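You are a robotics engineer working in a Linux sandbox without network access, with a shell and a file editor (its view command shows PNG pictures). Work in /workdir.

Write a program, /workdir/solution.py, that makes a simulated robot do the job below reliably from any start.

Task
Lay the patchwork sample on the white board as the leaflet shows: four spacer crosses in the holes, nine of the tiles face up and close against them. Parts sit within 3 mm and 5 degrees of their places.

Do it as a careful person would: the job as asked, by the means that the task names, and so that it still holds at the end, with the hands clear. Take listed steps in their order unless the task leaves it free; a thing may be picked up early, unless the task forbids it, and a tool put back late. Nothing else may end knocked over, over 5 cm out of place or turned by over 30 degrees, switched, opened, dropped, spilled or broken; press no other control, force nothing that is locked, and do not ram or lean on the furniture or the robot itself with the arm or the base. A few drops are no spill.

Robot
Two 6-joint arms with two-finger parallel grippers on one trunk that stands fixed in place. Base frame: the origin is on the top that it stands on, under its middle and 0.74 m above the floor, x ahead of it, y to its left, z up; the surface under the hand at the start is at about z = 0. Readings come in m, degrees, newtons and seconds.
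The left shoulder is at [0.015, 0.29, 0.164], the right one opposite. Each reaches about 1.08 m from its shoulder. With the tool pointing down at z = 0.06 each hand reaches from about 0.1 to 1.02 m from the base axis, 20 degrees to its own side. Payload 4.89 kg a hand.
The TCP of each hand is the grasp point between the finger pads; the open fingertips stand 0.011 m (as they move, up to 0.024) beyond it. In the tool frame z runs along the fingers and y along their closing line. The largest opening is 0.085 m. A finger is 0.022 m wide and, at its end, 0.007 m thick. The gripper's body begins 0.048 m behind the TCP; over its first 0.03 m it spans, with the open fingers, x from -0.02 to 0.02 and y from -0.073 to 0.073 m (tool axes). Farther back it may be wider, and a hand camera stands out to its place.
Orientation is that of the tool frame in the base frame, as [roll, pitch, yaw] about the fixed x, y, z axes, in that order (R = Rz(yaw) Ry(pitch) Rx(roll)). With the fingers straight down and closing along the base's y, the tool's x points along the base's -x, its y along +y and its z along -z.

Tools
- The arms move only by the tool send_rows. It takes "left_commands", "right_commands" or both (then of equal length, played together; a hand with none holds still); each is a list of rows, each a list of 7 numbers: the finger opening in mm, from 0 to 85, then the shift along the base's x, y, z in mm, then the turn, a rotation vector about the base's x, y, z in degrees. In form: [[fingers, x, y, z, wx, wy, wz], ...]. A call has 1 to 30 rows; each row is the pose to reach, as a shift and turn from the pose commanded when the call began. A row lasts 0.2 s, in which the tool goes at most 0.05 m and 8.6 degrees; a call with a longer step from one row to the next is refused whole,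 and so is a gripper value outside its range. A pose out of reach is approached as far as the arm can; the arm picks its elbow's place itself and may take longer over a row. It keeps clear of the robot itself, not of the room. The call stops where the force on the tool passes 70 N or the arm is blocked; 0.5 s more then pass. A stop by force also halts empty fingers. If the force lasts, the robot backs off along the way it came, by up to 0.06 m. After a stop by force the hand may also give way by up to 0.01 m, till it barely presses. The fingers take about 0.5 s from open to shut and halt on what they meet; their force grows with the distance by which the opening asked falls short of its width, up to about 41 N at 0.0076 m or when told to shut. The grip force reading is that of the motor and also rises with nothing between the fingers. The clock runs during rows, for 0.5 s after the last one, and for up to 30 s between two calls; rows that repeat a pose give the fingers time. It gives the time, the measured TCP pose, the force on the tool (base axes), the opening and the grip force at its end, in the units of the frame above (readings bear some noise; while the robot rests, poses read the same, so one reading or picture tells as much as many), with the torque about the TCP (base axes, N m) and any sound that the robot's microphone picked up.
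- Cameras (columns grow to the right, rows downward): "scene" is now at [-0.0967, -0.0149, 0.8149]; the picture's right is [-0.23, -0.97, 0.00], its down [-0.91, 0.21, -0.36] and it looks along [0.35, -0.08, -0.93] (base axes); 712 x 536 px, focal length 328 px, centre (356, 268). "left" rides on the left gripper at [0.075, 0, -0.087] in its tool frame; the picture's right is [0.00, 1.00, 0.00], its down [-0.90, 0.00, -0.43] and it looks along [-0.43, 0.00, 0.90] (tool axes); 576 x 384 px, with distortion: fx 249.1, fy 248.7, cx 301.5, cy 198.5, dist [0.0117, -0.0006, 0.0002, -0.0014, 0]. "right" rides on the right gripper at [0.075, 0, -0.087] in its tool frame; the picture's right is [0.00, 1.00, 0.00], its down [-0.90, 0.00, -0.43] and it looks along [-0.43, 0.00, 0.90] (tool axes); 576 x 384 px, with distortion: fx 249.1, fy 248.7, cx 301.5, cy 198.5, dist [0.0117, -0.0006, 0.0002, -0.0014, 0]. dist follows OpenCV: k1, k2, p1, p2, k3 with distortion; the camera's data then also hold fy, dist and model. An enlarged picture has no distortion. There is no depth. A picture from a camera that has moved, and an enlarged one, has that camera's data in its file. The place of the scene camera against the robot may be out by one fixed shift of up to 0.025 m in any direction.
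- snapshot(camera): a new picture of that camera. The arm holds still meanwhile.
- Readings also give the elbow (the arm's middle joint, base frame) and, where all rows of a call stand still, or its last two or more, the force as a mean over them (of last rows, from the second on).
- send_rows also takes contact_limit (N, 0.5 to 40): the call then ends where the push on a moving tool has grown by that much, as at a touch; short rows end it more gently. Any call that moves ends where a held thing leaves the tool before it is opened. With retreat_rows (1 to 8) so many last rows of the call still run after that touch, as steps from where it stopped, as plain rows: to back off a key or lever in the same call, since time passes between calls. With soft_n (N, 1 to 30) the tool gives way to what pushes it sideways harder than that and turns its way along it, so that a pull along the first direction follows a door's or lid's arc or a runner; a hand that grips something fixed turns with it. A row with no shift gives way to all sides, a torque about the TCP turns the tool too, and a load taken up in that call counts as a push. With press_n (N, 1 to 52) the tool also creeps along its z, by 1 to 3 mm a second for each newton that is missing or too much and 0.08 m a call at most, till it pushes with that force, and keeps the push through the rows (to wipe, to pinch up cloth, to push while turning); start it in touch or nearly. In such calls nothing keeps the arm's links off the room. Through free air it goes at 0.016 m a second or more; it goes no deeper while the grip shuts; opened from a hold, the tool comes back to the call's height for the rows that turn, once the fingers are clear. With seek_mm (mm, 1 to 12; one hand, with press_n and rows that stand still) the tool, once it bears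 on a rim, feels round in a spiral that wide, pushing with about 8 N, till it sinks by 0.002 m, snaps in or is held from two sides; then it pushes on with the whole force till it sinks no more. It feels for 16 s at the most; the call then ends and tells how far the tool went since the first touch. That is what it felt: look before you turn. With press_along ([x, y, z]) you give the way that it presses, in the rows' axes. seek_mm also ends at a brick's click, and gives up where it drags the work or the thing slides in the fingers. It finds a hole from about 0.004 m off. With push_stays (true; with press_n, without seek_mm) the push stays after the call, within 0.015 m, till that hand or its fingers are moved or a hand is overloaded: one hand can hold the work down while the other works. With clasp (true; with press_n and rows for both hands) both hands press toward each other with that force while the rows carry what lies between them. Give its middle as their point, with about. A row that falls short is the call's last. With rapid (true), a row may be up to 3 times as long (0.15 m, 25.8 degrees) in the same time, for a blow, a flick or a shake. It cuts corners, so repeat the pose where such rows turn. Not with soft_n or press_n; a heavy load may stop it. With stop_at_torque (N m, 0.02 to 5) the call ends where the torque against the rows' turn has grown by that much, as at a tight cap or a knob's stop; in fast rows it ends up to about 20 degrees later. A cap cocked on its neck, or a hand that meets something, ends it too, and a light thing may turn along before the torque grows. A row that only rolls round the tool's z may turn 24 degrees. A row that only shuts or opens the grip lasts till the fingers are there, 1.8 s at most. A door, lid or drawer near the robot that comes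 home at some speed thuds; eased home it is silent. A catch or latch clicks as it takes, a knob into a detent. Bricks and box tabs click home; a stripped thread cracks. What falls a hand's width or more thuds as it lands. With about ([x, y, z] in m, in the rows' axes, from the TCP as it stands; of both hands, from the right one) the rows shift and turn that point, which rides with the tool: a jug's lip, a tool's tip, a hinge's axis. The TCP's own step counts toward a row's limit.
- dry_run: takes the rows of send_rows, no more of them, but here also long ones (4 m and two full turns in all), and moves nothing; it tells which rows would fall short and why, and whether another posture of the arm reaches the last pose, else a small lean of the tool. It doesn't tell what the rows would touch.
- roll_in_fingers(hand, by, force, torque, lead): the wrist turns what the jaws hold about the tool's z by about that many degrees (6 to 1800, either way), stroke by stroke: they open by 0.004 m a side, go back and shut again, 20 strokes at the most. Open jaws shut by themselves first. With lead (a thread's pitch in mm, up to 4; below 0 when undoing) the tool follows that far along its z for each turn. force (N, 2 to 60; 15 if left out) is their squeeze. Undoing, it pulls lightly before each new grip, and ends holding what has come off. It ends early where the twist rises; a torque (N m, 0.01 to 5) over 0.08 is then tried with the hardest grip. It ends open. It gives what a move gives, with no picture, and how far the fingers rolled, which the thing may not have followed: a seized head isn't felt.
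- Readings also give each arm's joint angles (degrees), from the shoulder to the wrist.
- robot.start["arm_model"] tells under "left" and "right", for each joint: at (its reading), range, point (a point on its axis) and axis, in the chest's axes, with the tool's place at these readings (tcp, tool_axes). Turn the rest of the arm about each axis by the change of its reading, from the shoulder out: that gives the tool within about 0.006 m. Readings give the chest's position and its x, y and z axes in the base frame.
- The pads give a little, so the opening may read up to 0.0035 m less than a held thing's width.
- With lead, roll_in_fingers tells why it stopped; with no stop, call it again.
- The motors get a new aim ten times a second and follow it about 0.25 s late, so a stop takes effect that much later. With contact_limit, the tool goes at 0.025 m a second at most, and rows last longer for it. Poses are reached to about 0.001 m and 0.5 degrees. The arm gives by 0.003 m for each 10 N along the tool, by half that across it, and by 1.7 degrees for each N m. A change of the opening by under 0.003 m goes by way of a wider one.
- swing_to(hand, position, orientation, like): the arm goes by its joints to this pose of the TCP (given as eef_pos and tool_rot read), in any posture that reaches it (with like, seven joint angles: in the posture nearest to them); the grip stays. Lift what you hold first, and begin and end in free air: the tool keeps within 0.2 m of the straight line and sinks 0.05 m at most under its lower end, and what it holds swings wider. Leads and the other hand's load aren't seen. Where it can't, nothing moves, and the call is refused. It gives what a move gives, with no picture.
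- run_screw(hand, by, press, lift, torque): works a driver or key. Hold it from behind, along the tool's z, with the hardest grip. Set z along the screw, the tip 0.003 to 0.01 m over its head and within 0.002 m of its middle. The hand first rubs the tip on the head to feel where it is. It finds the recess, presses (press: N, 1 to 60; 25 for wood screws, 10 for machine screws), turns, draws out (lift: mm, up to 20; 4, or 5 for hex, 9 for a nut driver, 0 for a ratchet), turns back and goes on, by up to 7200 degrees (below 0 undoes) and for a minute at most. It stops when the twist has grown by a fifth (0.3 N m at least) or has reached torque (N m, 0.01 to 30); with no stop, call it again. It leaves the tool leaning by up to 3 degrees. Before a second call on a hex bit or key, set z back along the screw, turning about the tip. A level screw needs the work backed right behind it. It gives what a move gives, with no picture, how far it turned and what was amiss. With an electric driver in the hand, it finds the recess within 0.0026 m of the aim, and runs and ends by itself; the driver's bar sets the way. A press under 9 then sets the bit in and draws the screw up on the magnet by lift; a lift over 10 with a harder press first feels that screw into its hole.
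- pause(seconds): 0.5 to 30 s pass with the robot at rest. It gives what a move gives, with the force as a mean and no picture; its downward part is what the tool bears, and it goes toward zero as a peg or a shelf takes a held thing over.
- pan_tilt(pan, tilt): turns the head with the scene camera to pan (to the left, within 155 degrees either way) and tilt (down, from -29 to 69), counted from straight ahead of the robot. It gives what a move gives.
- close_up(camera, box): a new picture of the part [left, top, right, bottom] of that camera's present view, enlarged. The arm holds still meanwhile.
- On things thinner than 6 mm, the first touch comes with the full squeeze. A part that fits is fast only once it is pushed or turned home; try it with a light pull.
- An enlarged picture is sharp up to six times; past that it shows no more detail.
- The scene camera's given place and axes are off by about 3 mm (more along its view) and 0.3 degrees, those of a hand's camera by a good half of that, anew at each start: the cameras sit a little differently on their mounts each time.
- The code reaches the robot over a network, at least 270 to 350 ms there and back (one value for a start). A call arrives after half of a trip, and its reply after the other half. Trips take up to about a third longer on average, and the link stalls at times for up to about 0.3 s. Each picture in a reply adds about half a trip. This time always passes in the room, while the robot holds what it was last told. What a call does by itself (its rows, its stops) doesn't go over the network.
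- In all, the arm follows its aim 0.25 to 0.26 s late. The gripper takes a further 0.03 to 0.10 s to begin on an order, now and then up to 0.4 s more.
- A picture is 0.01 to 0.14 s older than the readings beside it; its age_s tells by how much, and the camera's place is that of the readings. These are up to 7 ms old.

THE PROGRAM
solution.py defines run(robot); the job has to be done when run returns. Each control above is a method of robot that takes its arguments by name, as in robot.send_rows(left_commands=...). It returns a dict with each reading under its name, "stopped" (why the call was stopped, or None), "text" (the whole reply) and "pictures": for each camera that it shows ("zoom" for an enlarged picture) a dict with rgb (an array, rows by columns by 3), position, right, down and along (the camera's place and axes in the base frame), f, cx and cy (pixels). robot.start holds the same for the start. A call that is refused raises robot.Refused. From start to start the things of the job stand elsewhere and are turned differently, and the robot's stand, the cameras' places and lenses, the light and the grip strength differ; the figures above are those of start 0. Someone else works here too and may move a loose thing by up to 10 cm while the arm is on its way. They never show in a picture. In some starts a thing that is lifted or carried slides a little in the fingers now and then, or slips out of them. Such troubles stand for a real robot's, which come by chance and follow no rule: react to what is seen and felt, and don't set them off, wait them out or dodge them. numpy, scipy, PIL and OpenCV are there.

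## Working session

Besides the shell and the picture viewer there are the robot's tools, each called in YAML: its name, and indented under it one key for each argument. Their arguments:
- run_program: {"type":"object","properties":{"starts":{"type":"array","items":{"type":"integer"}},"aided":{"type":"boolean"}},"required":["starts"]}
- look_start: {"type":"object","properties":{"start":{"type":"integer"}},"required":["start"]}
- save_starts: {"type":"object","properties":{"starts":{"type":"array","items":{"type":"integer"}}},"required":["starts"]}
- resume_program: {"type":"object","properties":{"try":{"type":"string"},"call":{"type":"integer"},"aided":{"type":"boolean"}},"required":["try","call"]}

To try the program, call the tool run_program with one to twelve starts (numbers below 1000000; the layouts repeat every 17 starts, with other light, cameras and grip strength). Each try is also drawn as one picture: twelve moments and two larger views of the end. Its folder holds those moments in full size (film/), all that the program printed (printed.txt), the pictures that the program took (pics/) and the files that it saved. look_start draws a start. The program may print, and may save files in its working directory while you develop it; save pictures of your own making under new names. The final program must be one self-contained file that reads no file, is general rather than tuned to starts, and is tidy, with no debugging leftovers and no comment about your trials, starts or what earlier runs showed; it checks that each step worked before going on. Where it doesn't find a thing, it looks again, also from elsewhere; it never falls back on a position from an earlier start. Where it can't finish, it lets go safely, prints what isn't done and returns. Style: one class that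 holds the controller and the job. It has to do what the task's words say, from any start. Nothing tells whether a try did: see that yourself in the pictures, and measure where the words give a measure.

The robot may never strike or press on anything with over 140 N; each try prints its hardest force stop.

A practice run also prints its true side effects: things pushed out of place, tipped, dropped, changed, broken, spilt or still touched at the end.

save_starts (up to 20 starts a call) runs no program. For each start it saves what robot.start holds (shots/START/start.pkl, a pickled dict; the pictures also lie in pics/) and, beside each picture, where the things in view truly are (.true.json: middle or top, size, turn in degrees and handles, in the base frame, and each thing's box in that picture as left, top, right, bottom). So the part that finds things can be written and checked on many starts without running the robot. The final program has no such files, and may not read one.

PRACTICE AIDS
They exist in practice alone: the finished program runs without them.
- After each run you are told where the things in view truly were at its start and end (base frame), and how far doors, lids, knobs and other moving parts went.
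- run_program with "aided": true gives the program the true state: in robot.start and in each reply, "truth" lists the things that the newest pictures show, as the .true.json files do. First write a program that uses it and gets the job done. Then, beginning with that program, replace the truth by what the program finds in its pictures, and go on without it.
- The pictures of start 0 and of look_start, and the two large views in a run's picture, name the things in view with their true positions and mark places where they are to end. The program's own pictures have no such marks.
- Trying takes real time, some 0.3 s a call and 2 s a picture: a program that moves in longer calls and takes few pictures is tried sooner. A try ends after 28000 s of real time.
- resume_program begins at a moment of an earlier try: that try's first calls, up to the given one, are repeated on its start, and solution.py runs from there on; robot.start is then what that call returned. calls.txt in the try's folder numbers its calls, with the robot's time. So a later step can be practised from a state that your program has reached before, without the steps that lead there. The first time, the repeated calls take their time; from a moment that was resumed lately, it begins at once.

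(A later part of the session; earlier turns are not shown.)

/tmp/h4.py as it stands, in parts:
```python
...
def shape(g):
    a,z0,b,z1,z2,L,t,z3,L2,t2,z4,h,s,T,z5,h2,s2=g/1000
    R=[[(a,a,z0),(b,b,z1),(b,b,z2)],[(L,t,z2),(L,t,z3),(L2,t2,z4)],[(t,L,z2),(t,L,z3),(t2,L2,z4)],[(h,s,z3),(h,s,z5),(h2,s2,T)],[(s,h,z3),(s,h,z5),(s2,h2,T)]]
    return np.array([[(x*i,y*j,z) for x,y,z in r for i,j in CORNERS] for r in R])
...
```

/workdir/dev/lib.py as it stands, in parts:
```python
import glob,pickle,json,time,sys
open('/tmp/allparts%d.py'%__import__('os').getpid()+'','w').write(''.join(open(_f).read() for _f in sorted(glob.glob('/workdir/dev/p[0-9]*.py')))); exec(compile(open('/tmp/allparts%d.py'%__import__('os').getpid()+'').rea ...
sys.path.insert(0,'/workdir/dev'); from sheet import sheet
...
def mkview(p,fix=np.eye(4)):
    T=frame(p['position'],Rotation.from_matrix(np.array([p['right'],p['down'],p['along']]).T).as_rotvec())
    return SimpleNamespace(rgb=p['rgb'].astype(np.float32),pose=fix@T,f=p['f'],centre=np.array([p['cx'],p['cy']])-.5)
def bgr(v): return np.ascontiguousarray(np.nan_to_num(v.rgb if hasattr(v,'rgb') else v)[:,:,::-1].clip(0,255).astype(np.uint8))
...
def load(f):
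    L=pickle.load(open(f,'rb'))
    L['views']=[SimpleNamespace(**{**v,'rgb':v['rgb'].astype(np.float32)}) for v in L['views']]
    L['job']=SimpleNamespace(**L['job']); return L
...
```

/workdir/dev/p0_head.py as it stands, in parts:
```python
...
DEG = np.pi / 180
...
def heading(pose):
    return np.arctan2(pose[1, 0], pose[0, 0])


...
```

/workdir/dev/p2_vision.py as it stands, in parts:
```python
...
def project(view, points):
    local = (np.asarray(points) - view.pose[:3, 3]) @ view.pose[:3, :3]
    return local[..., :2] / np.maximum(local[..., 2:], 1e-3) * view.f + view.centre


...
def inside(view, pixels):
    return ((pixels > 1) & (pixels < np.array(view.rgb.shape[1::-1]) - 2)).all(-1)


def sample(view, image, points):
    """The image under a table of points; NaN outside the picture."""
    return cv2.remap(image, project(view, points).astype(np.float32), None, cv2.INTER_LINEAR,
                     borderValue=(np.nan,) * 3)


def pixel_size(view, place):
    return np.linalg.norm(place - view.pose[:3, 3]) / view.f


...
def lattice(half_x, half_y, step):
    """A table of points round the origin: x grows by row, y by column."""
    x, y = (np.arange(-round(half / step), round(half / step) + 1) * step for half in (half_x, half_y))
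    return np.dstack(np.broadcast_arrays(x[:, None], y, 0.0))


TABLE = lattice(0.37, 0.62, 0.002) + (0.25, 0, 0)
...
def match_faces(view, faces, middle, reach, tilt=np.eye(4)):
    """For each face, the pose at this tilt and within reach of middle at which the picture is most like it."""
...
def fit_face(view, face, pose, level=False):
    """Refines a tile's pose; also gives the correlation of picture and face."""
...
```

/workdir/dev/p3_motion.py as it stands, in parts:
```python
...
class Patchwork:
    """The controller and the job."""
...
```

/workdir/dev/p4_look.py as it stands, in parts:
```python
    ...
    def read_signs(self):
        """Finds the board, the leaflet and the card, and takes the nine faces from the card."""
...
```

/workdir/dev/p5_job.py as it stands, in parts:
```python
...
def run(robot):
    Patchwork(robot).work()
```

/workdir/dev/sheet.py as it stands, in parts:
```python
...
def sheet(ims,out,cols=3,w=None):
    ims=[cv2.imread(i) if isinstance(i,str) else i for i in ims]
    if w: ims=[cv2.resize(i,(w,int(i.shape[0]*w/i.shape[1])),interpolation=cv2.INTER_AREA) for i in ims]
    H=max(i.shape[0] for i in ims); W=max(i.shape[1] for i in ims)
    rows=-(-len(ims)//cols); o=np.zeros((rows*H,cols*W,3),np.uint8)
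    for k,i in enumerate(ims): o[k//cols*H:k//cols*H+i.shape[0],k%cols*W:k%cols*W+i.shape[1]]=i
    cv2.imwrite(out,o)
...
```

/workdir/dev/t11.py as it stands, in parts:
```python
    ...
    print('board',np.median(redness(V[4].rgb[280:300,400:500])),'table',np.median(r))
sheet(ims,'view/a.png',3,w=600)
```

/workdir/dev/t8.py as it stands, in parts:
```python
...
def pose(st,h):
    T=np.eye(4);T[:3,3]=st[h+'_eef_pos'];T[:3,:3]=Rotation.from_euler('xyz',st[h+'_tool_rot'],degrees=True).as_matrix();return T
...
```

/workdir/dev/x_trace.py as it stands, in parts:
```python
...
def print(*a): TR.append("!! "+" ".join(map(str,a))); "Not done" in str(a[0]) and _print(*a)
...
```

run_program:
  starts: [204,205,206,207,208,209,210,211,212,213,214,215]

```text
start 204: the program ran to its end; ended at 1257 s after 598 calls; force stops 0; side effects: none; picture: runs/020_start204/film.png
truly, at the start (base frame, m): spacer cross middle [0.417, -0.238, 0.018], turned -27.0 degrees; spacer cross middle [0.45, -0.354, 0.027], turned -86.0 degrees; spacer cross middle [0.452, -0.399, 0.027], turned -86.0 degrees; spacer cross middle [0.35, -0.385, 0.018], turned 10.0 degrees; daisy tile middle [0.306, 0.268, 0.005], turned -77.0 degrees; trellis tile middle [0.281, -0.304, 0.005], turned 172.0 degrees; star tile middle [0.129, 0.28, 0.005], turned 76.0 degrees; diamond tile middle [0.42, 0.073, 0.005], turned -85.0 degrees; chequered tile middle [0.115, -0.076, 0.005], turned -140.0 degrees; petal tile middle [0.192, -0.268, 0.005], turned 136.0 degrees; square pattern tile middle [0.272, -0.417, 0.005], turned -18.0 degrees; lattice tile middle [0.429, 0.202, 0.005], turned 65.0 degrees; leaflet middle [0.6, 0.088, 0.133], turned -94.0 degrees; pattern card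 middle [0.62, -0.301, 0.111], turned -69.0 degrees; spacer stand middle [0.451, -0.376, 0.009], turned -86.0 degrees; striped tile middle [0.34, 0.08, 0.005], turned -90.0 degrees
truly, at the end (base frame, m): spacer cross middle [0.348, -0.072, 0.027], turned 0.0 degrees; spacer cross middle [0.348, -0.128, 0.027], turned -90.0 degrees; spacer cross middle [0.292, -0.072, 0.027], turned 0.0 degrees; spacer cross middle [0.292, -0.128, 0.027], turned 90.0 degrees; daisy tile middle [0.32, -0.1, 0.023], turned 0.0 degrees; trellis tile middle [0.377, -0.1, 0.023], turned -180.0 degrees; star tile middle [0.263, -0.101, 0.023], turned 0.0 degrees; wheel tile middle [0.32, -0.044, 0.023], turned -90.0 degrees; diamond tile middle [0.32, -0.156, 0.023], turned -180.0 degrees; chequered tile middle [0.376, -0.044, 0.023], turned 90.0 degrees; petal tile middle [0.376, -0.155, 0.023], turned 90.0 degrees; square pattern tile middle [0.265, -0.044, 0.023], turned 0.0 degrees; lattice tile middle [0.264, -0.157, 0.023], turned -90.0 degrees
Trouble with the far left cross: the fingers are 0 mm apart and do not hold the cross.
Trouble with the middle tile: the left hand was stopped on its way up: stopped in row 7 (left hand): the held thing left the tool; the commanded pose is now the measured one.
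Trouble with the right tile: the right hand was stopped on its way up: stopped in row 7 (right hand): the held thing left the tool; the commanded pose is now the measured one.
Trouble with the near right tile: the left arm did not get through: stopped in row 17 (left hand): the held thing left the tool; the commanded pose is now the measured one.

start 205: the program ran to its end; ended at 1174 s after 566 calls; force stops 0; side effects: none; picture: runs/020_start205/film.png
truly, at the start (base frame, m): spacer cross middle [0.361, -0.224, 0.018], turned -143.0 degrees; spacer cross middle [0.375, -0.277, 0.018], turned -125.0 degrees; spacer cross middle [0.282, -0.369, 0.018], turned 140.0 degrees; spacer cross middle [0.321, -0.458, 0.018], turned 176.0 degrees; daisy tile middle [0.329, 0.241, 0.005], turned -100.0 degrees; trellis tile middle [0.295, -0.231, 0.005], turned -74.0 degrees; star tile middle [0.06, 0.15, 0.005], turned 135.0 degrees; wheel tile middle [0.06, -0.244, 0.005], turned 144.0 degrees; diamond tile middle [0.418, 0.141, 0.005], turned 77.0 degrees; chequered tile middle [0.168, 0.088, 0.005], turned -19.0 degrees; petal tile middle [0.12, -0.069, 0.005], turned -76.0 degrees; lattice tile middle [0.428, 0.217, 0.005], turned -88.0 degrees; leaflet middle [0.577, 0.074, 0.133], turned -87.0 degrees; pattern card middle [0.566, -0.371, 0.111], turned -86.0 degrees; spacer stand middle [0.42, -0.31, 0.009], turned -90.0 degrees; striped tile middle [0.34, 0.13, 0.005], turned -90.0 degrees
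truly, at the end (base frame, m): spacer cross middle [0.292, -0.022, 0.027], turned -90.0 degrees; spacer cross middle [0.348, -0.078, 0.027], turned -90.0 degrees; spacer cross middle [0.348, -0.022, 0.027], turned -180.0 degrees; spacer cross middle [0.292, -0.078, 0.027], turned -90.0 degrees; daisy tile middle [0.32, -0.05, 0.023], turned 180.0 degrees; trellis tile middle [0.376, -0.05, 0.023], turned -90.0 degrees; star tile middle [0.264, -0.051, 0.023], turned -180.0 degrees; wheel tile middle [0.32, 0.007, 0.023], turned 91.0 degrees; diamond tile middle [0.32, -0.106, 0.023], turned 0.0 degrees; chequered tile middle [0.376, 0.006, 0.023], turned 90.0 degrees; petal tile middle [0.376, -0.106, 0.023], turned -90.0 degrees; square pattern tile middle [0.265, 0.006, 0.023], turned 90.0 degrees; lattice tile middle [0.264, -0.106, 0.023], turned -180.0 degrees
Trouble with the near left tile: the left hand was stopped on its way up: stopped in row 6 (left hand): the held thing left the tool; the commanded pose is now the measured one.

start 206: the program ran to its end; ended at 2771 s after 850 calls; force stops 0; side effects: none; picture: runs/020_start206/film.png
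truly, at the start (base frame, m): spacer cross middle [0.429, -0.045, 0.018], turned 2.0 degrees; spacer cross middle [0.207, -0.127, 0.018], turned -81.0 degrees; spacer cross middle [0.297, -0.23, 0.018], turned -43.0 degrees; spacer cross middle [0.419, -0.304, 0.027], turned -81.0 degrees; daisy tile middle [0.318, 0.327, 0.005], turned -90.0 degrees; trellis tile middle [0.275, -0.154, 0.005], turned -84.0 degrees; star tile middle [0.355, 0.435, 0.005], turned 154.0 degrees; wheel tile middle [0.136, -0.197, 0.005], turned 82.0 degrees; diamond tile middle [0.372, 0.209, 0.005], turned -110.0 degrees; chequered tile middle [0.018, 0.118, 0.005], turned 113.0 degrees; petal tile middle [0.1, 0.017, 0.005], turned -22.0 degrees; square pattern tile middle [0.227, -0.236, 0.005], turned -134.0 degrees; lattice tile middle [0.396, 0.308, 0.005], turned 140.0 degrees; leaflet middle [0.586, 0.233, 0.133], turned -97.0 degrees; pattern card middle [0.572, -0.225, 0.111], turned -103.0 degrees; spacer stand middle [0.408, -0.237, 0.009], turned -81.0 degrees
truly, at the end (base frame, m): spacer cross middle [0.298, 0.078, 0.027], turned 0.0 degrees; spacer cross middle [0.298, 0.022, 0.027], turned -180.0 degrees; spacer cross middle [0.242, 0.022, 0.027], turned 0.0 degrees; spacer cross middle [0.242, 0.078, 0.027], turned 0.0 degrees; daisy tile middle [0.27, 0.05, 0.023], turned -90.0 degrees; trellis tile middle [0.326, 0.05, 0.023], turned -90.0 degrees; star tile middle [0.213, 0.05, 0.023], turned 0.0 degrees; wheel tile middle [0.27, 0.106, 0.023], turned 180.0 degrees; diamond tile middle [0.269, -0.006, 0.023], turned -90.0 degrees; chequered tile middle [0.326, 0.107, 0.023], turned -90.0 degrees; petal tile middle [0.1, 0.017, 0.005], turned -22.0 degrees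; square pattern tile middle [0.227, -0.236, 0.005], turned -134.0 degrees; lattice tile middle [0.396, 0.308, 0.005], turned 140.0 degrees; striped tile middle [0.29, 0.23, 0.005], turned -90.0 degrees; cube pattern tile middle [0.2, 0.32, 0.005], turned -90.0 degrees; leaflet middle [0.586, 0.233, 0.133], turned -97.0 degrees
Trouble with the far left cross: the fingers are 0 mm apart and do not hold the cross.
Trouble with the far right tile: the far right tile is not seen.
Trouble with the far right tile: the far right tile is not seen.
Trouble with the far right tile: the far right tile is not seen.
Trouble with the far right tile: the far right tile is not seen.
Trouble with the far right tile: the far right tile is not seen.
Trouble with the far right tile: the far right tile is not seen.
Trouble with the far right tile: the far right tile is not seen.
Trouble with the far right tile: the far right tile is not seen.
Trouble with the far right tile: the far right tile is not seen.
Not done: the far right tile, the near left tile, the near right tile

start 207: the program ran to its end; ended at 1240 s after 585 calls; force stops 0; side effects: none; picture: runs/020_start207/film.png
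truly, at the start (base frame, m): spacer cross middle [0.487, -0.234, 0.018], turned -92.0 degrees; spacer cross middle [0.352, -0.222, 0.009], turned -126.0 degrees; spacer cross middle [0.353, -0.27, 0.009], turned -80.0 degrees; spacer cross middle [0.42, -0.328, 0.027], turned -90.0 degrees; daisy tile middle [0.369, 0.257, 0.005], turned -87.0 degrees; trellis tile middle [0.301, -0.202, 0.005], turned -74.0 degrees; star tile middle [0.274, 0.415, 0.005], turned -102.0 degrees; wheel tile middle [0.088, -0.15, 0.005], turned -69.0 degrees; diamond tile middle [0.415, 0.162, 0.005], turned 19.0 degrees; chequered tile middle [0.256, 0.184, 0.005], turned 78.0 degrees; petal tile middle [0.193, -0.16, 0.005], turned 65.0 degrees; square pattern tile middle [0.27, -0.319, 0.005], turned -104.0 degrees; lattice tile middle [0.396, 0.356, 0.005], turned -60.0 degrees; pattern card middle [0.614, -0.283, 0.111], turned -81.0 degrees; leaflet middle [0.608, 0.146, 0.133], turned -93.0 degrees; spacer stand middle [0.42, -0.26, 0.009], turned -90.0 degrees
truly, at the end (base frame, m): spacer cross middle [0.348, 0.028, 0.027], turned 1.0 degrees; spacer cross middle [0.348, -0.028, 0.027], turned -90.0 degrees; spacer cross middle [0.292, -0.028, 0.027], turned 88.0 degrees; spacer cross middle [0.292, 0.028, 0.027], turned -90.0 degrees; daisy tile middle [0.32, 0.0, 0.023], turned -90.0 degrees; trellis tile middle [0.377, 0.001, 0.023], turned -90.0 degrees; star tile middle [0.264, 0.0, 0.023], turned 0.0 degrees; wheel tile middle [0.32, 0.056, 0.023], turned 0.0 degrees; diamond tile middle [0.321, -0.056, 0.023], turned 0.0 degrees; chequered tile middle [0.375, 0.056, 0.023], turned 90.0 degrees; petal tile middle [0.376, -0.056, 0.023], turned 90.0 degrees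; square pattern tile middle [0.263, 0.056, 0.023], turned 0.0 degrees; lattice tile middle [0.263, -0.055, 0.023], turned 0.0 degrees
Trouble with the near right tile: the left hand was stopped on its way up: stopped in row 7 (left hand): the held thing left the tool; the commanded pose is now the measured one.

start 208: the program ran to its end; ended at 1228 s after 622 calls; force stops 0; side effects: none; picture: runs/020_start208/film.png
truly, at the start (base frame, m): spacer cross middle [0.482, -0.139, 0.027], turned -96.0 degrees; spacer cross middle [0.477, -0.183, 0.027], turned -96.0 degrees; spacer cross middle [0.404, -0.257, 0.018], turned -98.0 degrees; spacer cross middle [0.254, -0.398, 0.018], turned 1.0 degrees; daisy tile middle [0.357, 0.257, 0.005], turned -85.0 degrees; trellis tile middle [0.362, -0.178, 0.005], turned 141.0 degrees; star tile middle [0.395, 0.381, 0.005], turned -90.0 degrees; wheel tile middle [0.193, -0.28, 0.005], turned -73.0 degrees; diamond tile middle [0.468, 0.149, 0.005], turned -72.0 degrees; chequered tile middle [0.163, 0.131, 0.005], turned 136.0 degrees; petal tile middle [0.08, -0.074, 0.005], turned 74.0 degrees; square pattern tile middle [0.284, -0.287, 0.005], turned 139.0 degrees; lattice tile middle [0.469, 0.246, 0.005], turned -69.0 degrees; pattern card middle [0.626, -0.245, 0.111], turned -91.0 degrees; spacer stand middle [0.475, -0.206, 0.009], turned -96.0 degrees; leaflet middle [0.629, 0.179, 0.133], turned -86.0 degrees
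truly, at the end (base frame, m): spacer cross middle [0.292, 0.028, 0.027], turned -90.0 degrees; spacer cross middle [0.348, -0.028, 0.027], turned -90.0 degrees; spacer cross middle [0.292, -0.028, 0.027], turned -90.0 degrees; spacer cross middle [0.348, 0.028, 0.027], turned 0.0 degrees; daisy tile middle [0.32, 0.0, 0.023], turned -90.0 degrees; trellis tile middle [0.377, 0.0, 0.023], turned 180.0 degrees; star tile middle [0.264, 0.0, 0.023], turned 90.0 degrees; wheel tile middle [0.32, 0.056, 0.023], turned 0.0 degrees; diamond tile middle [0.32, -0.056, 0.023], turned 180.0 degrees; chequered tile middle [0.375, 0.056, 0.023], turned 90.0 degrees; petal tile middle [0.376, -0.056, 0.023], turned 0.0 degrees; square pattern tile middle [0.265, 0.055, 0.023], turned 180.0 degrees; lattice tile middle [0.265, -0.055, 0.023], turned -180.0 degrees
Trouble with the left tile: the left hand was stopped on its way down: stopped in row 14 (left hand): the force on the tool changed by as much as was asked; the commanded pose now lies on the row's line, as far along as the tool got.

start 209: the program ran to its end; ended at 1262 s after 591 calls; force stops 0; side effects: none; picture: runs/020_start209/film.png
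truly, at the start (base frame, m): spacer cross middle [0.307, -0.213, 0.018], turned -120.0 degrees; spacer cross middle [0.387, -0.19, 0.018], turned 179.0 degrees; spacer cross middle [0.449, -0.406, 0.018], turned -128.0 degrees; spacer cross middle [0.351, -0.463, 0.018], turned -138.0 degrees; daisy tile middle [0.292, 0.238, 0.005], turned -63.0 degrees; trellis tile middle [0.215, -0.221, 0.005], turned -92.0 degrees; star tile middle [0.185, 0.303, 0.005], turned 100.0 degrees; diamond tile middle [0.364, 0.138, 0.005], turned 99.0 degrees; chequered tile middle [0.097, 0.055, 0.005], turned -69.0 degrees; petal tile middle [-0.001, -0.156, 0.005], turned 91.0 degrees; square pattern tile middle [0.25, -0.361, 0.005], turned -108.0 degrees; lattice tile middle [0.404, 0.242, 0.005], turned -97.0 degrees; leaflet middle [0.574, 0.114, 0.133], turned -95.0 degrees; pattern card middle [0.601, -0.25, 0.111], turned -100.0 degrees; spacer stand middle [0.37, -0.31, 0.009], turned -90.0 degrees
truly, at the end (base frame, m): spacer cross middle [0.242, -0.078, 0.027], turned -90.0 degrees; spacer cross middle [0.298, -0.022, 0.027], turned 180.0 degrees; spacer cross middle [0.242, -0.022, 0.027], turned -91.0 degrees; spacer cross middle [0.298, -0.078, 0.027], turned -90.0 degrees; daisy tile middle [0.27, -0.05, 0.023], turned 180.0 degrees; trellis tile middle [0.327, -0.05, 0.023], turned 0.0 degrees; star tile middle [0.213, -0.05, 0.023], turned 0.0 degrees; wheel tile middle [0.27, 0.006, 0.023], turned 180.0 degrees; diamond tile middle [0.27, -0.106, 0.023], turned -180.0 degrees; chequered tile middle [0.326, 0.005, 0.023], turned 90.0 degrees; petal tile middle [0.325, -0.106, 0.023], turned 90.0 degrees; square pattern tile middle [0.215, 0.006, 0.023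], turned -90.0 degrees; lattice tile middle [0.214, -0.106, 0.023], turned -90.0 degrees
Trouble with the right tile: the left arm did not get through: stopped in row 6 (left hand): the held thing left the tool; the commanded pose is now the measured one.

start 210: the program ran to its end; ended at 1283 s after 601 calls; force stops 0; side effects: none; picture: runs/020_start210/film.png
truly, at the start (base frame, m): spacer cross middle [0.47, -0.054, 0.018], turned 26.0 degrees; spacer cross middle [0.482, -0.166, 0.018], turned -18.0 degrees; spacer cross middle [0.462, -0.321, 0.018], turned 14.0 degrees; spacer cross middle [0.47, -0.373, 0.018], turned -99.0 degrees; daisy tile middle [0.337, 0.313, 0.005], turned -92.0 degrees; trellis tile middle [0.308, -0.205, 0.005], turned -114.0 degrees; star tile middle [0.218, 0.379, 0.005], turned 33.0 degrees; wheel tile middle [0.102, -0.247, 0.005], turned -45.0 degrees; diamond tile middle [0.47, 0.141, 0.005], turned -10.0 degrees; chequered tile middle [0.205, 0.185, 0.005], turned -138.0 degrees; petal tile middle [0.222, -0.163, 0.005], turned 27.0 degrees; square pattern tile middle [0.295, -0.344, 0.005], turned 140.0 degrees; lattice tile middle [0.444, 0.272, 0.005], turned -114.0 degrees; pattern card middle [0.625, -0.248, 0.111], turned -94.0 degrees; leaflet middle [0.632, 0.138, 0.133], turned -89.0 degrees; spacer stand middle [0.42, -0.26, 0.009], turned -90.0 degrees
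truly, at the end (base frame, m): spacer cross middle [0.348, 0.028, 0.027], turned 90.0 degrees; spacer cross middle [0.292, -0.028, 0.027], turned 0.0 degrees; spacer cross middle [0.348, -0.028, 0.027], turned 89.0 degrees; spacer cross middle [0.292, 0.028, 0.027], turned -90.0 degrees; daisy tile middle [0.32, 0.0, 0.023], turned -90.0 degrees; trellis tile middle [0.376, 0.0, 0.023], turned -180.0 degrees; star tile middle [0.264, 0.0, 0.023], turned -90.0 degrees; wheel tile middle [0.319, 0.056, 0.023], turned 0.0 degrees; diamond tile middle [0.32, -0.057, 0.023], turned -90.0 degrees; chequered tile middle [0.376, 0.057, 0.023], turned 90.0 degrees; petal tile middle [0.375, -0.056, 0.023], turned -1.0 degrees; square pattern tile middle [0.264, 0.055, 0.023], turned 180.0 degrees; lattice tile middle [0.264, -0.055, 0.023], turned 180.0 degrees

start 211: the program ran to its end; ended at 1177 s after 587 calls; force stops 0; side effects: none; picture: runs/020_start211/film.png
truly, at the start (base frame, m): spacer cross middle [0.434, -0.145, 0.018], turned 29.0 degrees; spacer cross middle [0.426, -0.261, 0.027], turned -74.0 degrees; spacer cross middle [0.438, -0.304, 0.027], turned -74.0 degrees; spacer cross middle [0.294, -0.423, 0.018], turned 81.0 degrees; daisy tile middle [0.348, 0.368, 0.005], turned 89.0 degrees; trellis tile middle [0.322, -0.176, 0.005], turned -97.0 degrees; star tile middle [0.25, 0.412, 0.005], turned 98.0 degrees; wheel tile middle [0.127, -0.264, 0.005], turned -37.0 degrees; diamond tile middle [0.47, 0.161, 0.005], turned 5.0 degrees; chequered tile middle [0.12, 0.143, 0.005], turned -63.0 degrees; petal tile middle [0.225, -0.183, 0.005], turned 93.0 degrees; square pattern tile middle [0.24, -0.281, 0.005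], turned 44.0 degrees; lattice tile middle [0.419, 0.25, 0.005], turned -23.0 degrees; pattern card middle [0.623, -0.262, 0.111], turned -107.0 degrees; leaflet middle [0.629, 0.189, 0.133], turned -90.0 degrees; spacer stand middle [0.432, -0.282, 0.009], turned -74.0 degrees
truly, at the end (base frame, m): spacer cross middle [0.292, 0.028, 0.027], turned -90.0 degrees; spacer cross middle [0.348, -0.028, 0.027], turned 0.0 degrees; spacer cross middle [0.292, -0.028, 0.027], turned 0.0 degrees; spacer cross middle [0.348, 0.028, 0.027], turned 180.0 degrees; daisy tile middle [0.32, 0.0, 0.023], turned 0.0 degrees; trellis tile middle [0.376, -0.001, 0.023], turned -90.0 degrees; star tile middle [0.263, 0.0, 0.023], turned 0.0 degrees; wheel tile middle [0.32, 0.056, 0.023], turned 0.0 degrees; diamond tile middle [0.32, -0.057, 0.023], turned -90.0 degrees; chequered tile middle [0.376, 0.056, 0.023], turned -90.0 degrees; petal tile middle [0.377, -0.056, 0.023], turned 90.0 degrees; square pattern tile middle [0.264, 0.057, 0.023], turned 90.0 degrees; lattice tile middle [0.265, -0.055, 0.023], turned -90.0 degrees
Trouble with the far left cross: the fingers are 0 mm apart and do not hold the cross.

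start 212: the program ran to its end; ended at 1434 s after 710 calls; force stops 0; side effects: none; picture: runs/020_start212/film.png
truly, at the start (base frame, m): spacer cross middle [0.369, -0.249, 0.018], turned 82.0 degrees; spacer cross middle [0.342, -0.346, 0.018], turned 7.0 degrees; spacer cross middle [0.481, -0.403, 0.009], turned 80.0 degrees; spacer cross middle [0.453, -0.467, 0.018], turned -176.0 degrees; daisy tile middle [0.369, 0.248, 0.005], turned -165.0 degrees; trellis tile middle [0.319, -0.289, 0.005], turned -93.0 degrees; star tile middle [0.254, 0.363, 0.005], turned -72.0 degrees; wheel tile middle [0.179, -0.387, 0.005], turned 72.0 degrees; diamond tile middle [0.484, 0.005, 0.005], turned -75.0 degrees; chequered tile middle [0.222, 0.076, 0.005], turned -44.0 degrees; petal tile middle [0.127, -0.204, 0.005], turned 109.0 degrees; square pattern tile middle [0.337, -0.476, 0.005], turned -73.0 degrees; lattice tile middle [0.485, 0.155, 0.005], turned -35.0 degrees; leaflet middle [0.646, 0.055, 0.133], turned -88.0 degrees; pattern card middle [0.582, -0.368, 0.111], turned -89.0 degrees; spacer stand middle [0.438, -0.342, 0.009], turned -100.0 degrees
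truly, at the end (base frame, m): spacer cross middle [0.348, -0.128, 0.027], turned 88.0 degrees; spacer cross middle [0.292, -0.128, 0.027], turned 90.0 degrees; spacer cross middle [0.348, -0.072, 0.027], turned 0.0 degrees; spacer cross middle [0.292, -0.072, 0.027], turned -90.0 degrees; daisy tile middle [0.32, -0.1, 0.023], turned -180.0 degrees; trellis tile middle [0.376, -0.1, 0.023], turned 90.0 degrees; star tile middle [0.264, -0.1, 0.023], turned 0.0 degrees; wheel tile middle [0.32, -0.044, 0.023], turned 180.0 degrees; diamond tile middle [0.32, -0.155, 0.023], turned 0.0 degrees; chequered tile middle [0.375, -0.044, 0.023], turned -90.0 degrees; petal tile middle [0.376, -0.156, 0.023], turned 180.0 degrees; square pattern tile middle [0.264, -0.044, 0.023], turned 90.0 degrees; lattice tile middle [0.264, -0.155, 0.023], turned -90.0 degrees
Trouble with the far tile: the right arm did not get through: stopped in row 10 (right hand): the held thing left the tool; the commanded pose is now the measured one.
Trouble with the near tile: the right arm did not get through: stopped in row 18 (right hand): the held thing left the tool; the commanded pose is now the measured one.
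Trouble with the near left tile: the fingers are 40 mm apart and do not hold the near left tile.

start 213: the program ran to its end; ended at 1194 s after 585 calls; force stops 0; side effects: none; picture: runs/020_start213/film.png
truly, at the start (base frame, m): spacer cross middle [0.399, -0.118, 0.011], turned -89.0 degrees; spacer cross middle [0.422, -0.185, 0.018], turned -171.0 degrees; spacer cross middle [0.359, -0.251, 0.018], turned 172.0 degrees; spacer cross middle [0.481, -0.191, 0.027], turned -90.0 degrees; daisy tile middle [0.428, 0.299, 0.005], turned -94.0 degrees; trellis tile middle [0.309, -0.127, 0.005], turned 58.0 degrees; wheel tile middle [0.2, -0.251, 0.005], turned 169.0 degrees; diamond tile middle [0.422, 0.215, 0.005], turned -77.0 degrees; chequered tile middle [0.229, 0.241, 0.005], turned 55.0 degrees; petal tile middle [0.157, -0.037, 0.005], turned 143.0 degrees; square pattern tile middle [0.279, -0.255, 0.005], turned -99.0 degrees; lattice tile middle [0.349, 0.416, 0.005], turned 93.0 degrees; leaflet middle [0.644, 0.166, 0.133], turned -94.0 degrees; spacer stand middle [0.481, -0.123, 0.009], turned -90.0 degrees; pattern card middle [0.614, -0.216, 0.111], turned -85.0 degrees; striped tile middle [0.34, 0.23, 0.005], turned -90.0 degrees
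truly, at the end (base frame, m): spacer cross middle [0.292, 0.022, 0.027], turned -90.0 degrees; spacer cross middle [0.292, 0.078, 0.027], turned 179.0 degrees; spacer cross middle [0.348, 0.022, 0.027], turned -90.0 degrees; spacer cross middle [0.348, 0.078, 0.027], turned -90.0 degrees; daisy tile middle [0.32, 0.05, 0.023], turned -90.0 degrees; trellis tile middle [0.376, 0.05, 0.023], turned 90.0 degrees; star tile middle [0.264, 0.05, 0.023], turned 90.0 degrees; wheel tile middle [0.32, 0.106, 0.023], turned -89.0 degrees; diamond tile middle [0.32, -0.007, 0.023], turned -90.0 degrees; chequered tile middle [0.376, 0.105, 0.023], turned 90.0 degrees; petal tile middle [0.376, -0.006, 0.023], turned 0.0 degrees; square pattern tile middle [0.265, 0.107, 0.023], turned 0.0 degrees; lattice tile middle [0.265, -0.006, 0.023], turned 0.0 degrees

start 214: the program ran to its end; ended at 1056 s after 508 calls; force stops 0; side effects: none; picture: runs/020_start214/film.png
truly, at the start (base frame, m): spacer cross middle [0.467, 0.009, 0.018], turned -155.0 degrees; spacer cross middle [0.446, -0.112, 0.018], turned -177.0 degrees; spacer cross middle [0.483, -0.259, 0.018], turned -118.0 degrees; spacer cross middle [0.3, -0.344, 0.018], turned 106.0 degrees; daisy tile middle [0.362, 0.304, 0.005], turned 75.0 degrees; trellis tile middle [0.284, -0.167, 0.005], turned -62.0 degrees; star tile middle [0.089, 0.221, 0.005], turned -121.0 degrees; wheel tile middle [0.187, -0.263, 0.005], turned -37.0 degrees; diamond tile middle [0.427, 0.185, 0.005], turned 36.0 degrees; chequered tile middle [0.114, 0.052, 0.005], turned -68.0 degrees; petal tile middle [0.139, -0.073, 0.005], turned -27.0 degrees; square pattern tile middle [0.325, -0.258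, 0.005], turned 14.0 degrees; lattice tile middle [0.445, 0.275, 0.005], turned -169.0 degrees; pattern card middle [0.629, -0.209, 0.111], turned -101.0 degrees; leaflet middle [0.608, 0.188, 0.133], turned -90.0 degrees; spacer stand middle [0.42, -0.26, 0.009], turned -90.0 degrees
truly, at the end (base frame, m): spacer cross middle [0.348, 0.028, 0.027], turned -90.0 degrees; spacer cross middle [0.292, 0.028, 0.027], turned 180.0 degrees; spacer cross middle [0.348, -0.028, 0.027], turned -90.0 degrees; spacer cross middle [0.292, -0.028, 0.027], turned -180.0 degrees; daisy tile middle [0.32, 0.0, 0.023], turned 90.0 degrees; trellis tile middle [0.376, 0.0, 0.023], turned -90.0 degrees; star tile middle [0.263, 0.0, 0.023], turned -180.0 degrees; wheel tile middle [0.32, 0.056, 0.023], turned 90.0 degrees; diamond tile middle [0.32, -0.057, 0.023], turned 0.0 degrees; chequered tile middle [0.377, 0.056, 0.023], turned 90.0 degrees; petal tile middle [0.376, -0.057, 0.023], turned 90.0 degrees; square pattern tile middle [0.263, 0.056, 0.023], turned 0.0 degrees; lattice tile middle [0.264, -0.056, 0.023], turned 90.0 degrees

start 215: the program ran to its end; ended at 1143 s after 572 calls; force stops 0; side effects: none; picture: runs/020_start215/film.png
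truly, at the start (base frame, m): spacer cross middle [0.422, -0.108, 0.018], turned 139.0 degrees; spacer cross middle [0.428, -0.191, 0.018], turned -96.0 degrees; spacer cross middle [0.444, -0.337, 0.018], turned 97.0 degrees; spacer cross middle [0.453, -0.388, 0.018], turned -83.0 degrees; daisy tile middle [0.299, 0.271, 0.005], turned 141.0 degrees; trellis tile middle [0.284, -0.217, 0.005], turned 80.0 degrees; star tile middle [0.071, 0.259, 0.005], turned 145.0 degrees; wheel tile middle [0.194, -0.386, 0.005], turned 39.0 degrees; diamond tile middle [0.395, 0.119, 0.005], turned -97.0 degrees; chequered tile middle [0.105, 0.07, 0.005], turned 21.0 degrees; petal tile middle [0.102, -0.182, 0.005], turned 22.0 degrees; square pattern tile middle [0.176, -0.264, 0.005], turned 170.0 degrees; lattice tile middle [0.389, 0.244, 0.005], turned 161.0 degrees; leaflet middle [0.58, 0.075, 0.133], turned -94.0 degrees; pattern card middle [0.592, -0.292, 0.111], turned -94.0 degrees; spacer stand middle [0.37, -0.31, 0.009], turned -90.0 degrees
truly, at the end (base frame, m): spacer cross middle [0.298, -0.022, 0.027], turned -180.0 degrees; spacer cross middle [0.242, -0.022, 0.027], turned -90.0 degrees; spacer cross middle [0.298, -0.078, 0.027], turned -179.0 degrees; spacer cross middle [0.242, -0.078, 0.027], turned 0.0 degrees; daisy tile middle [0.27, -0.05, 0.023], turned 90.0 degrees; trellis tile middle [0.326, -0.05, 0.023], turned -180.0 degrees; star tile middle [0.213, -0.05, 0.023], turned 90.0 degrees; wheel tile middle [0.27, 0.007, 0.023], turned 90.0 degrees; diamond tile middle [0.27, -0.106, 0.023], turned -90.0 degrees; chequered tile middle [0.325, 0.006, 0.023], turned 90.0 degrees; petal tile middle [0.326, -0.105, 0.023], turned 91.0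 degrees; square pattern tile middle [0.214, 0.005, 0.023], turned -180.0 degrees; lattice tile middle [0.214, -0.105, 0.023], turned 90.0 degrees
```

```bash
cd /workdir; mkdir -p dev/bak020; cp dev/p[0-9]*.py dev/bak020/; ls runs/020_start206; ls runs/020_start206/pics | wc -l; ls runs/020_start206/pics | head -70 | tr '\n' ' '; cat runs/020_start206/pics/$(ls runs/020_start206/pics | grep zoom | grep json | head -1); head -12 runs/020_start206/calls.txt | cut -c1-200
```

```text
calls.txt
film
film.png
pics
printed.txt
solution.py
466
000_left.json 000_left.png 000_right.json 000_right.png 000_scene.json 000_scene.png 008_scene.json 008_scene.png 009_zoom.json 009_zoom.png 010_zoom.json 010_zoom.png 011_zoom.json 011_zoom.png 016_zoom.json 016_zoom.png 020_zoom.json 020_zoom.png 024_zoom.json 024_zoom.png 028_zoom.json 028_zoom.png 032_zoom.json 032_zoom.png 036_zoom.json 036_zoom.png 040_zoom.json 040_zoom.png 046_zoom.json 046_zoom.png 050_zoom.json 050_zoom.png 054_zoom.json 054_zoom.png 057_zoom.json 057_zoom.png 062_zoom.json 062_zoom.png 066_zoom.json 066_zoom.png 069_zoom.json 069_zoom.png 072_zoom.json 072_zoom.png 074_zoom.json 074_zoom.png 075_zoom.json 075_zoom.png 076_zoom.json 076_zoom.png 077_zoom.json 077_zoom.png 078_zoom.json 078_zoom.png 079_zoom.json 079_zoom.png 084_zoom.json 084_zoom.png 093_zoom.json 093_zoom.png 112_zoom.json 112_zoom.png 117_zoom.json 117_zoom.png 127_zoom.json 127_zoom.png 128_zoom.json 128_zoom.png 129_zoom.json 129_zoom.png {"position": [-0.0949, 0.0001, 0.8149], "right": [0.0014, -1.0, 0.0], "down": [-0.9317, -0.0013, -0.3631], "along": [0.3631, 0.0005, -0.9317], "f": 537.4, "cx": 355.7, "cy": 428.6, "age_s": 0.022}1 1.7 s send_rows
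2 3.1 s send_rows
3 7.8 s send_rows
4 12.3 s send_rows
5 13.7 s pan_tilt
6 14.0 s snapshot
7 14.5 s close_up
8 15.4 s close_up
9 19.9 s close_up
10 25.1 s send_rows
11 26.5 s pause
12 26.8 s close_up
```

View /workdir/runs/020_start206/film.png

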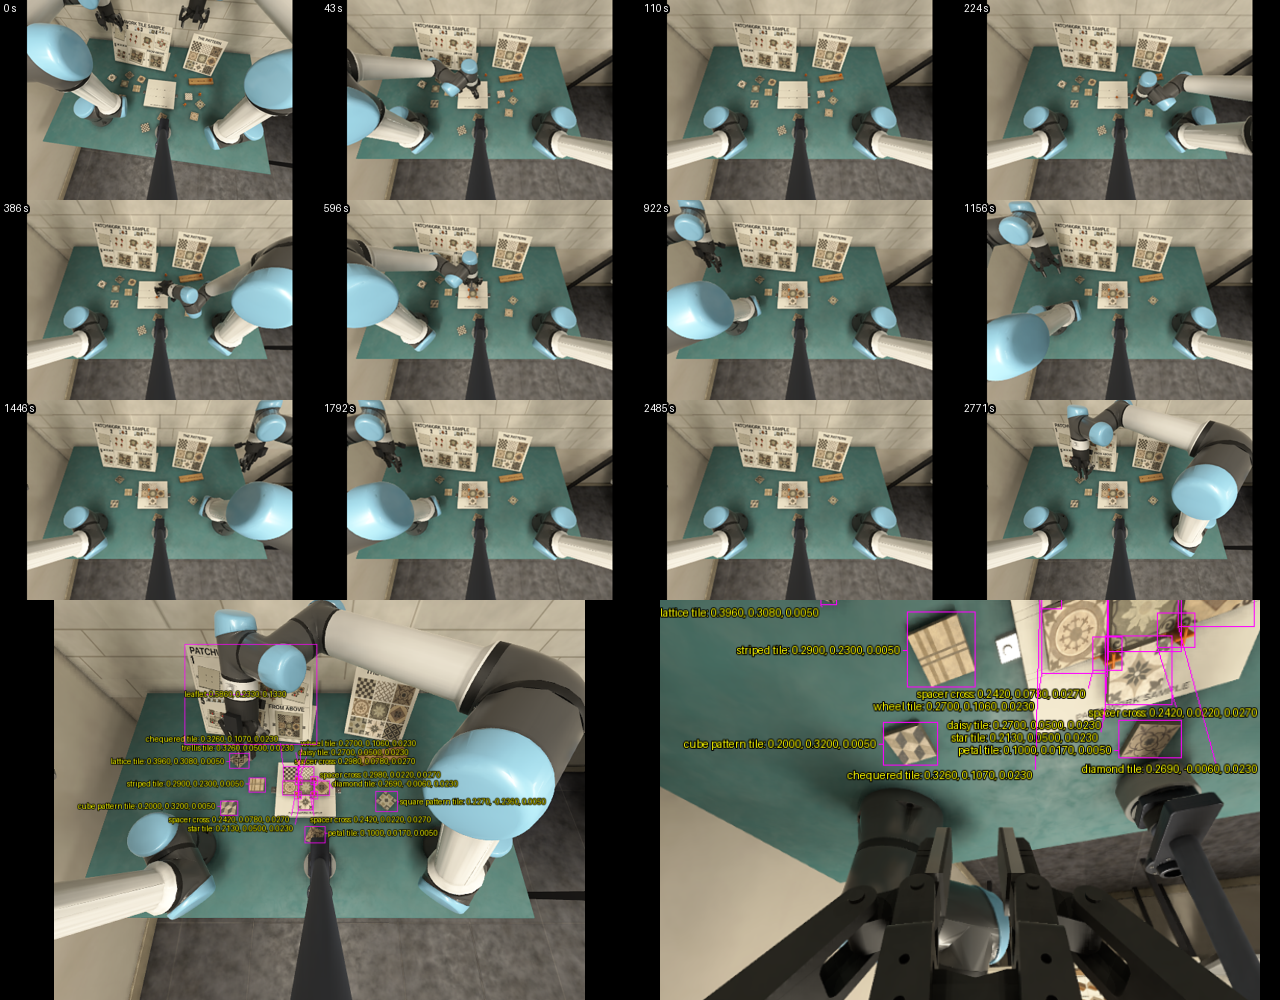

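```bash
cd /workdir; cat > dev/pics.py <<'E'
"""Views from the pics of a final-build run."""
from lib import *
from PIL import Image
def pic(d,n):
    f=glob.glob(f'{d}/pics/{n:03d}_*.json')[0]; j=json.load(open(f)); j['rgb']=np.array(Image.open(f[:-4]+'png').convert('RGB')); return j
def ids(d): return sorted(int(f.split('/')[-1].split('_')[0]) for f in glob.glob(d+'/pics/*_zoom.json'))
def signs(d):
    s=int(d.split('start')[-1]); st=pickle.load(open(f"/workdir/shots/{s%17}/start.pkl",'rb')); it=iter(ids(d))
    first=sorted(glob.glob(d+'/pics/*_scene.json'))[1]; n=int(first.split('/')[-1][:3])
    r=SimpleNamespace(start=st,pan_tilt=lambda **k:None,snapshot=lambda **k:{'pictures':{'scene':pic(d,n)}},close_up=lambda **k:{'pictures':{'zoom':pic(d,next(it))}})
    p=Patchwork(r); p.read_signs(); p.bare=np.zeros(TABLE.shape[:2],bool); return p
def view(p,d,n):
    j=pic(d,n); v=mkview(j); v.scene=j['position'][2]>.75
    if v.scene: v.pose=p.scene_camera; v.rgb=np.float32(v.rgb*p.gains['scene'])
    return v
def tilt(p): return round(float(np.arccos(np.clip(p[2,2],-1,1))/DEG))
def mm(v): return np.round(np.asarray(v)*1000).astype(int).tolist()
E
cat > /tmp/t.py <<'E'
import sys; sys.path.insert(0,'/workdir/dev')
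from pics import *
d='runs/020_start206'; p=signs(d); slot=(1,-1); at=np.array([.1,.017,.01]); ims=[]; keys=[]
for n in ids(d)[17:]:
    v=view(p,d,n); c=project(v,at)
    key=np.r_[v.pose[:3,3],v.centre/5000]
    if not inside(v,c) or any(np.linalg.norm(key-k)<.004 for k in keys) or (not v.scene and v.pose[2,3]<.2): continue
    keys.append(key)
    sc,g=match_faces(v,{slot:p.faces[slot]},at,.03)[slot]; t,s=fit_face(v,p.faces[slot],g); l,s2=fit_face(v,p.faces[slot],g,level=True)
    print(n,mm(v.pose[:3,3]),'px %.2f'%(pixel_size(v,at)*1000),'match %.2f'%sc,mm(g[:3,3]),round(heading(g)/DEG),'fit %.2f'%s,mm(t[:3,3]),tilt(t),'level %.2f'%s2)
    im=bgr(sample(v,v.rgb,at+lattice(.05,.05,.0004))[::-1,::-1]); cv2.putText(im,str(n),(5,20),0,.7,(0,0,255),2); ims.append(im)
ims.append(bgr(np.dstack([p.faces[slot]]*3)))
sheet(ims,'view/a.png',5,300)
E
OMP_NUM_THREADS=1 python3 /tmp/t.py
```

```text
77 [-95, 0, 801] px 0.81 match 0.32 [86, 15, 10] 160 fit 0.67 [87, 16, 5] 1 level 0.66
452 [384, 20, 297] px 1.56 match 0.26 [99, 17, 10] 160 fit 0.69 [93, 18, 4] 0 level 0.67
468 [335, 281, 296] px 1.34 match 0.33 [99, 17, 10] 160 fit 0.74 [93, 12, 4] 0 level 0.72
471 [377, -164, 296] px 1.49 match 0.38 [99, 13, 10] 160 fit 0.80 [95, 16, 7] 0 level 0.79
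476 [386, -20, 296] px 1.57 match 0.25 [107, 51, 10] 10 fit 0.16 [103, 52, 3] 9 level 0.17
492 [336, -280, 296] px 1.41 match 0.33 [101, 15, 10] 70 fit 0.72 [99, 18, 8] 0 level 0.71
495 [379, 164, 297] px 1.47 match 0.29 [102, 18, 10] 70 fit 0.77 [98, 15, 6] 0 level 0.76
```

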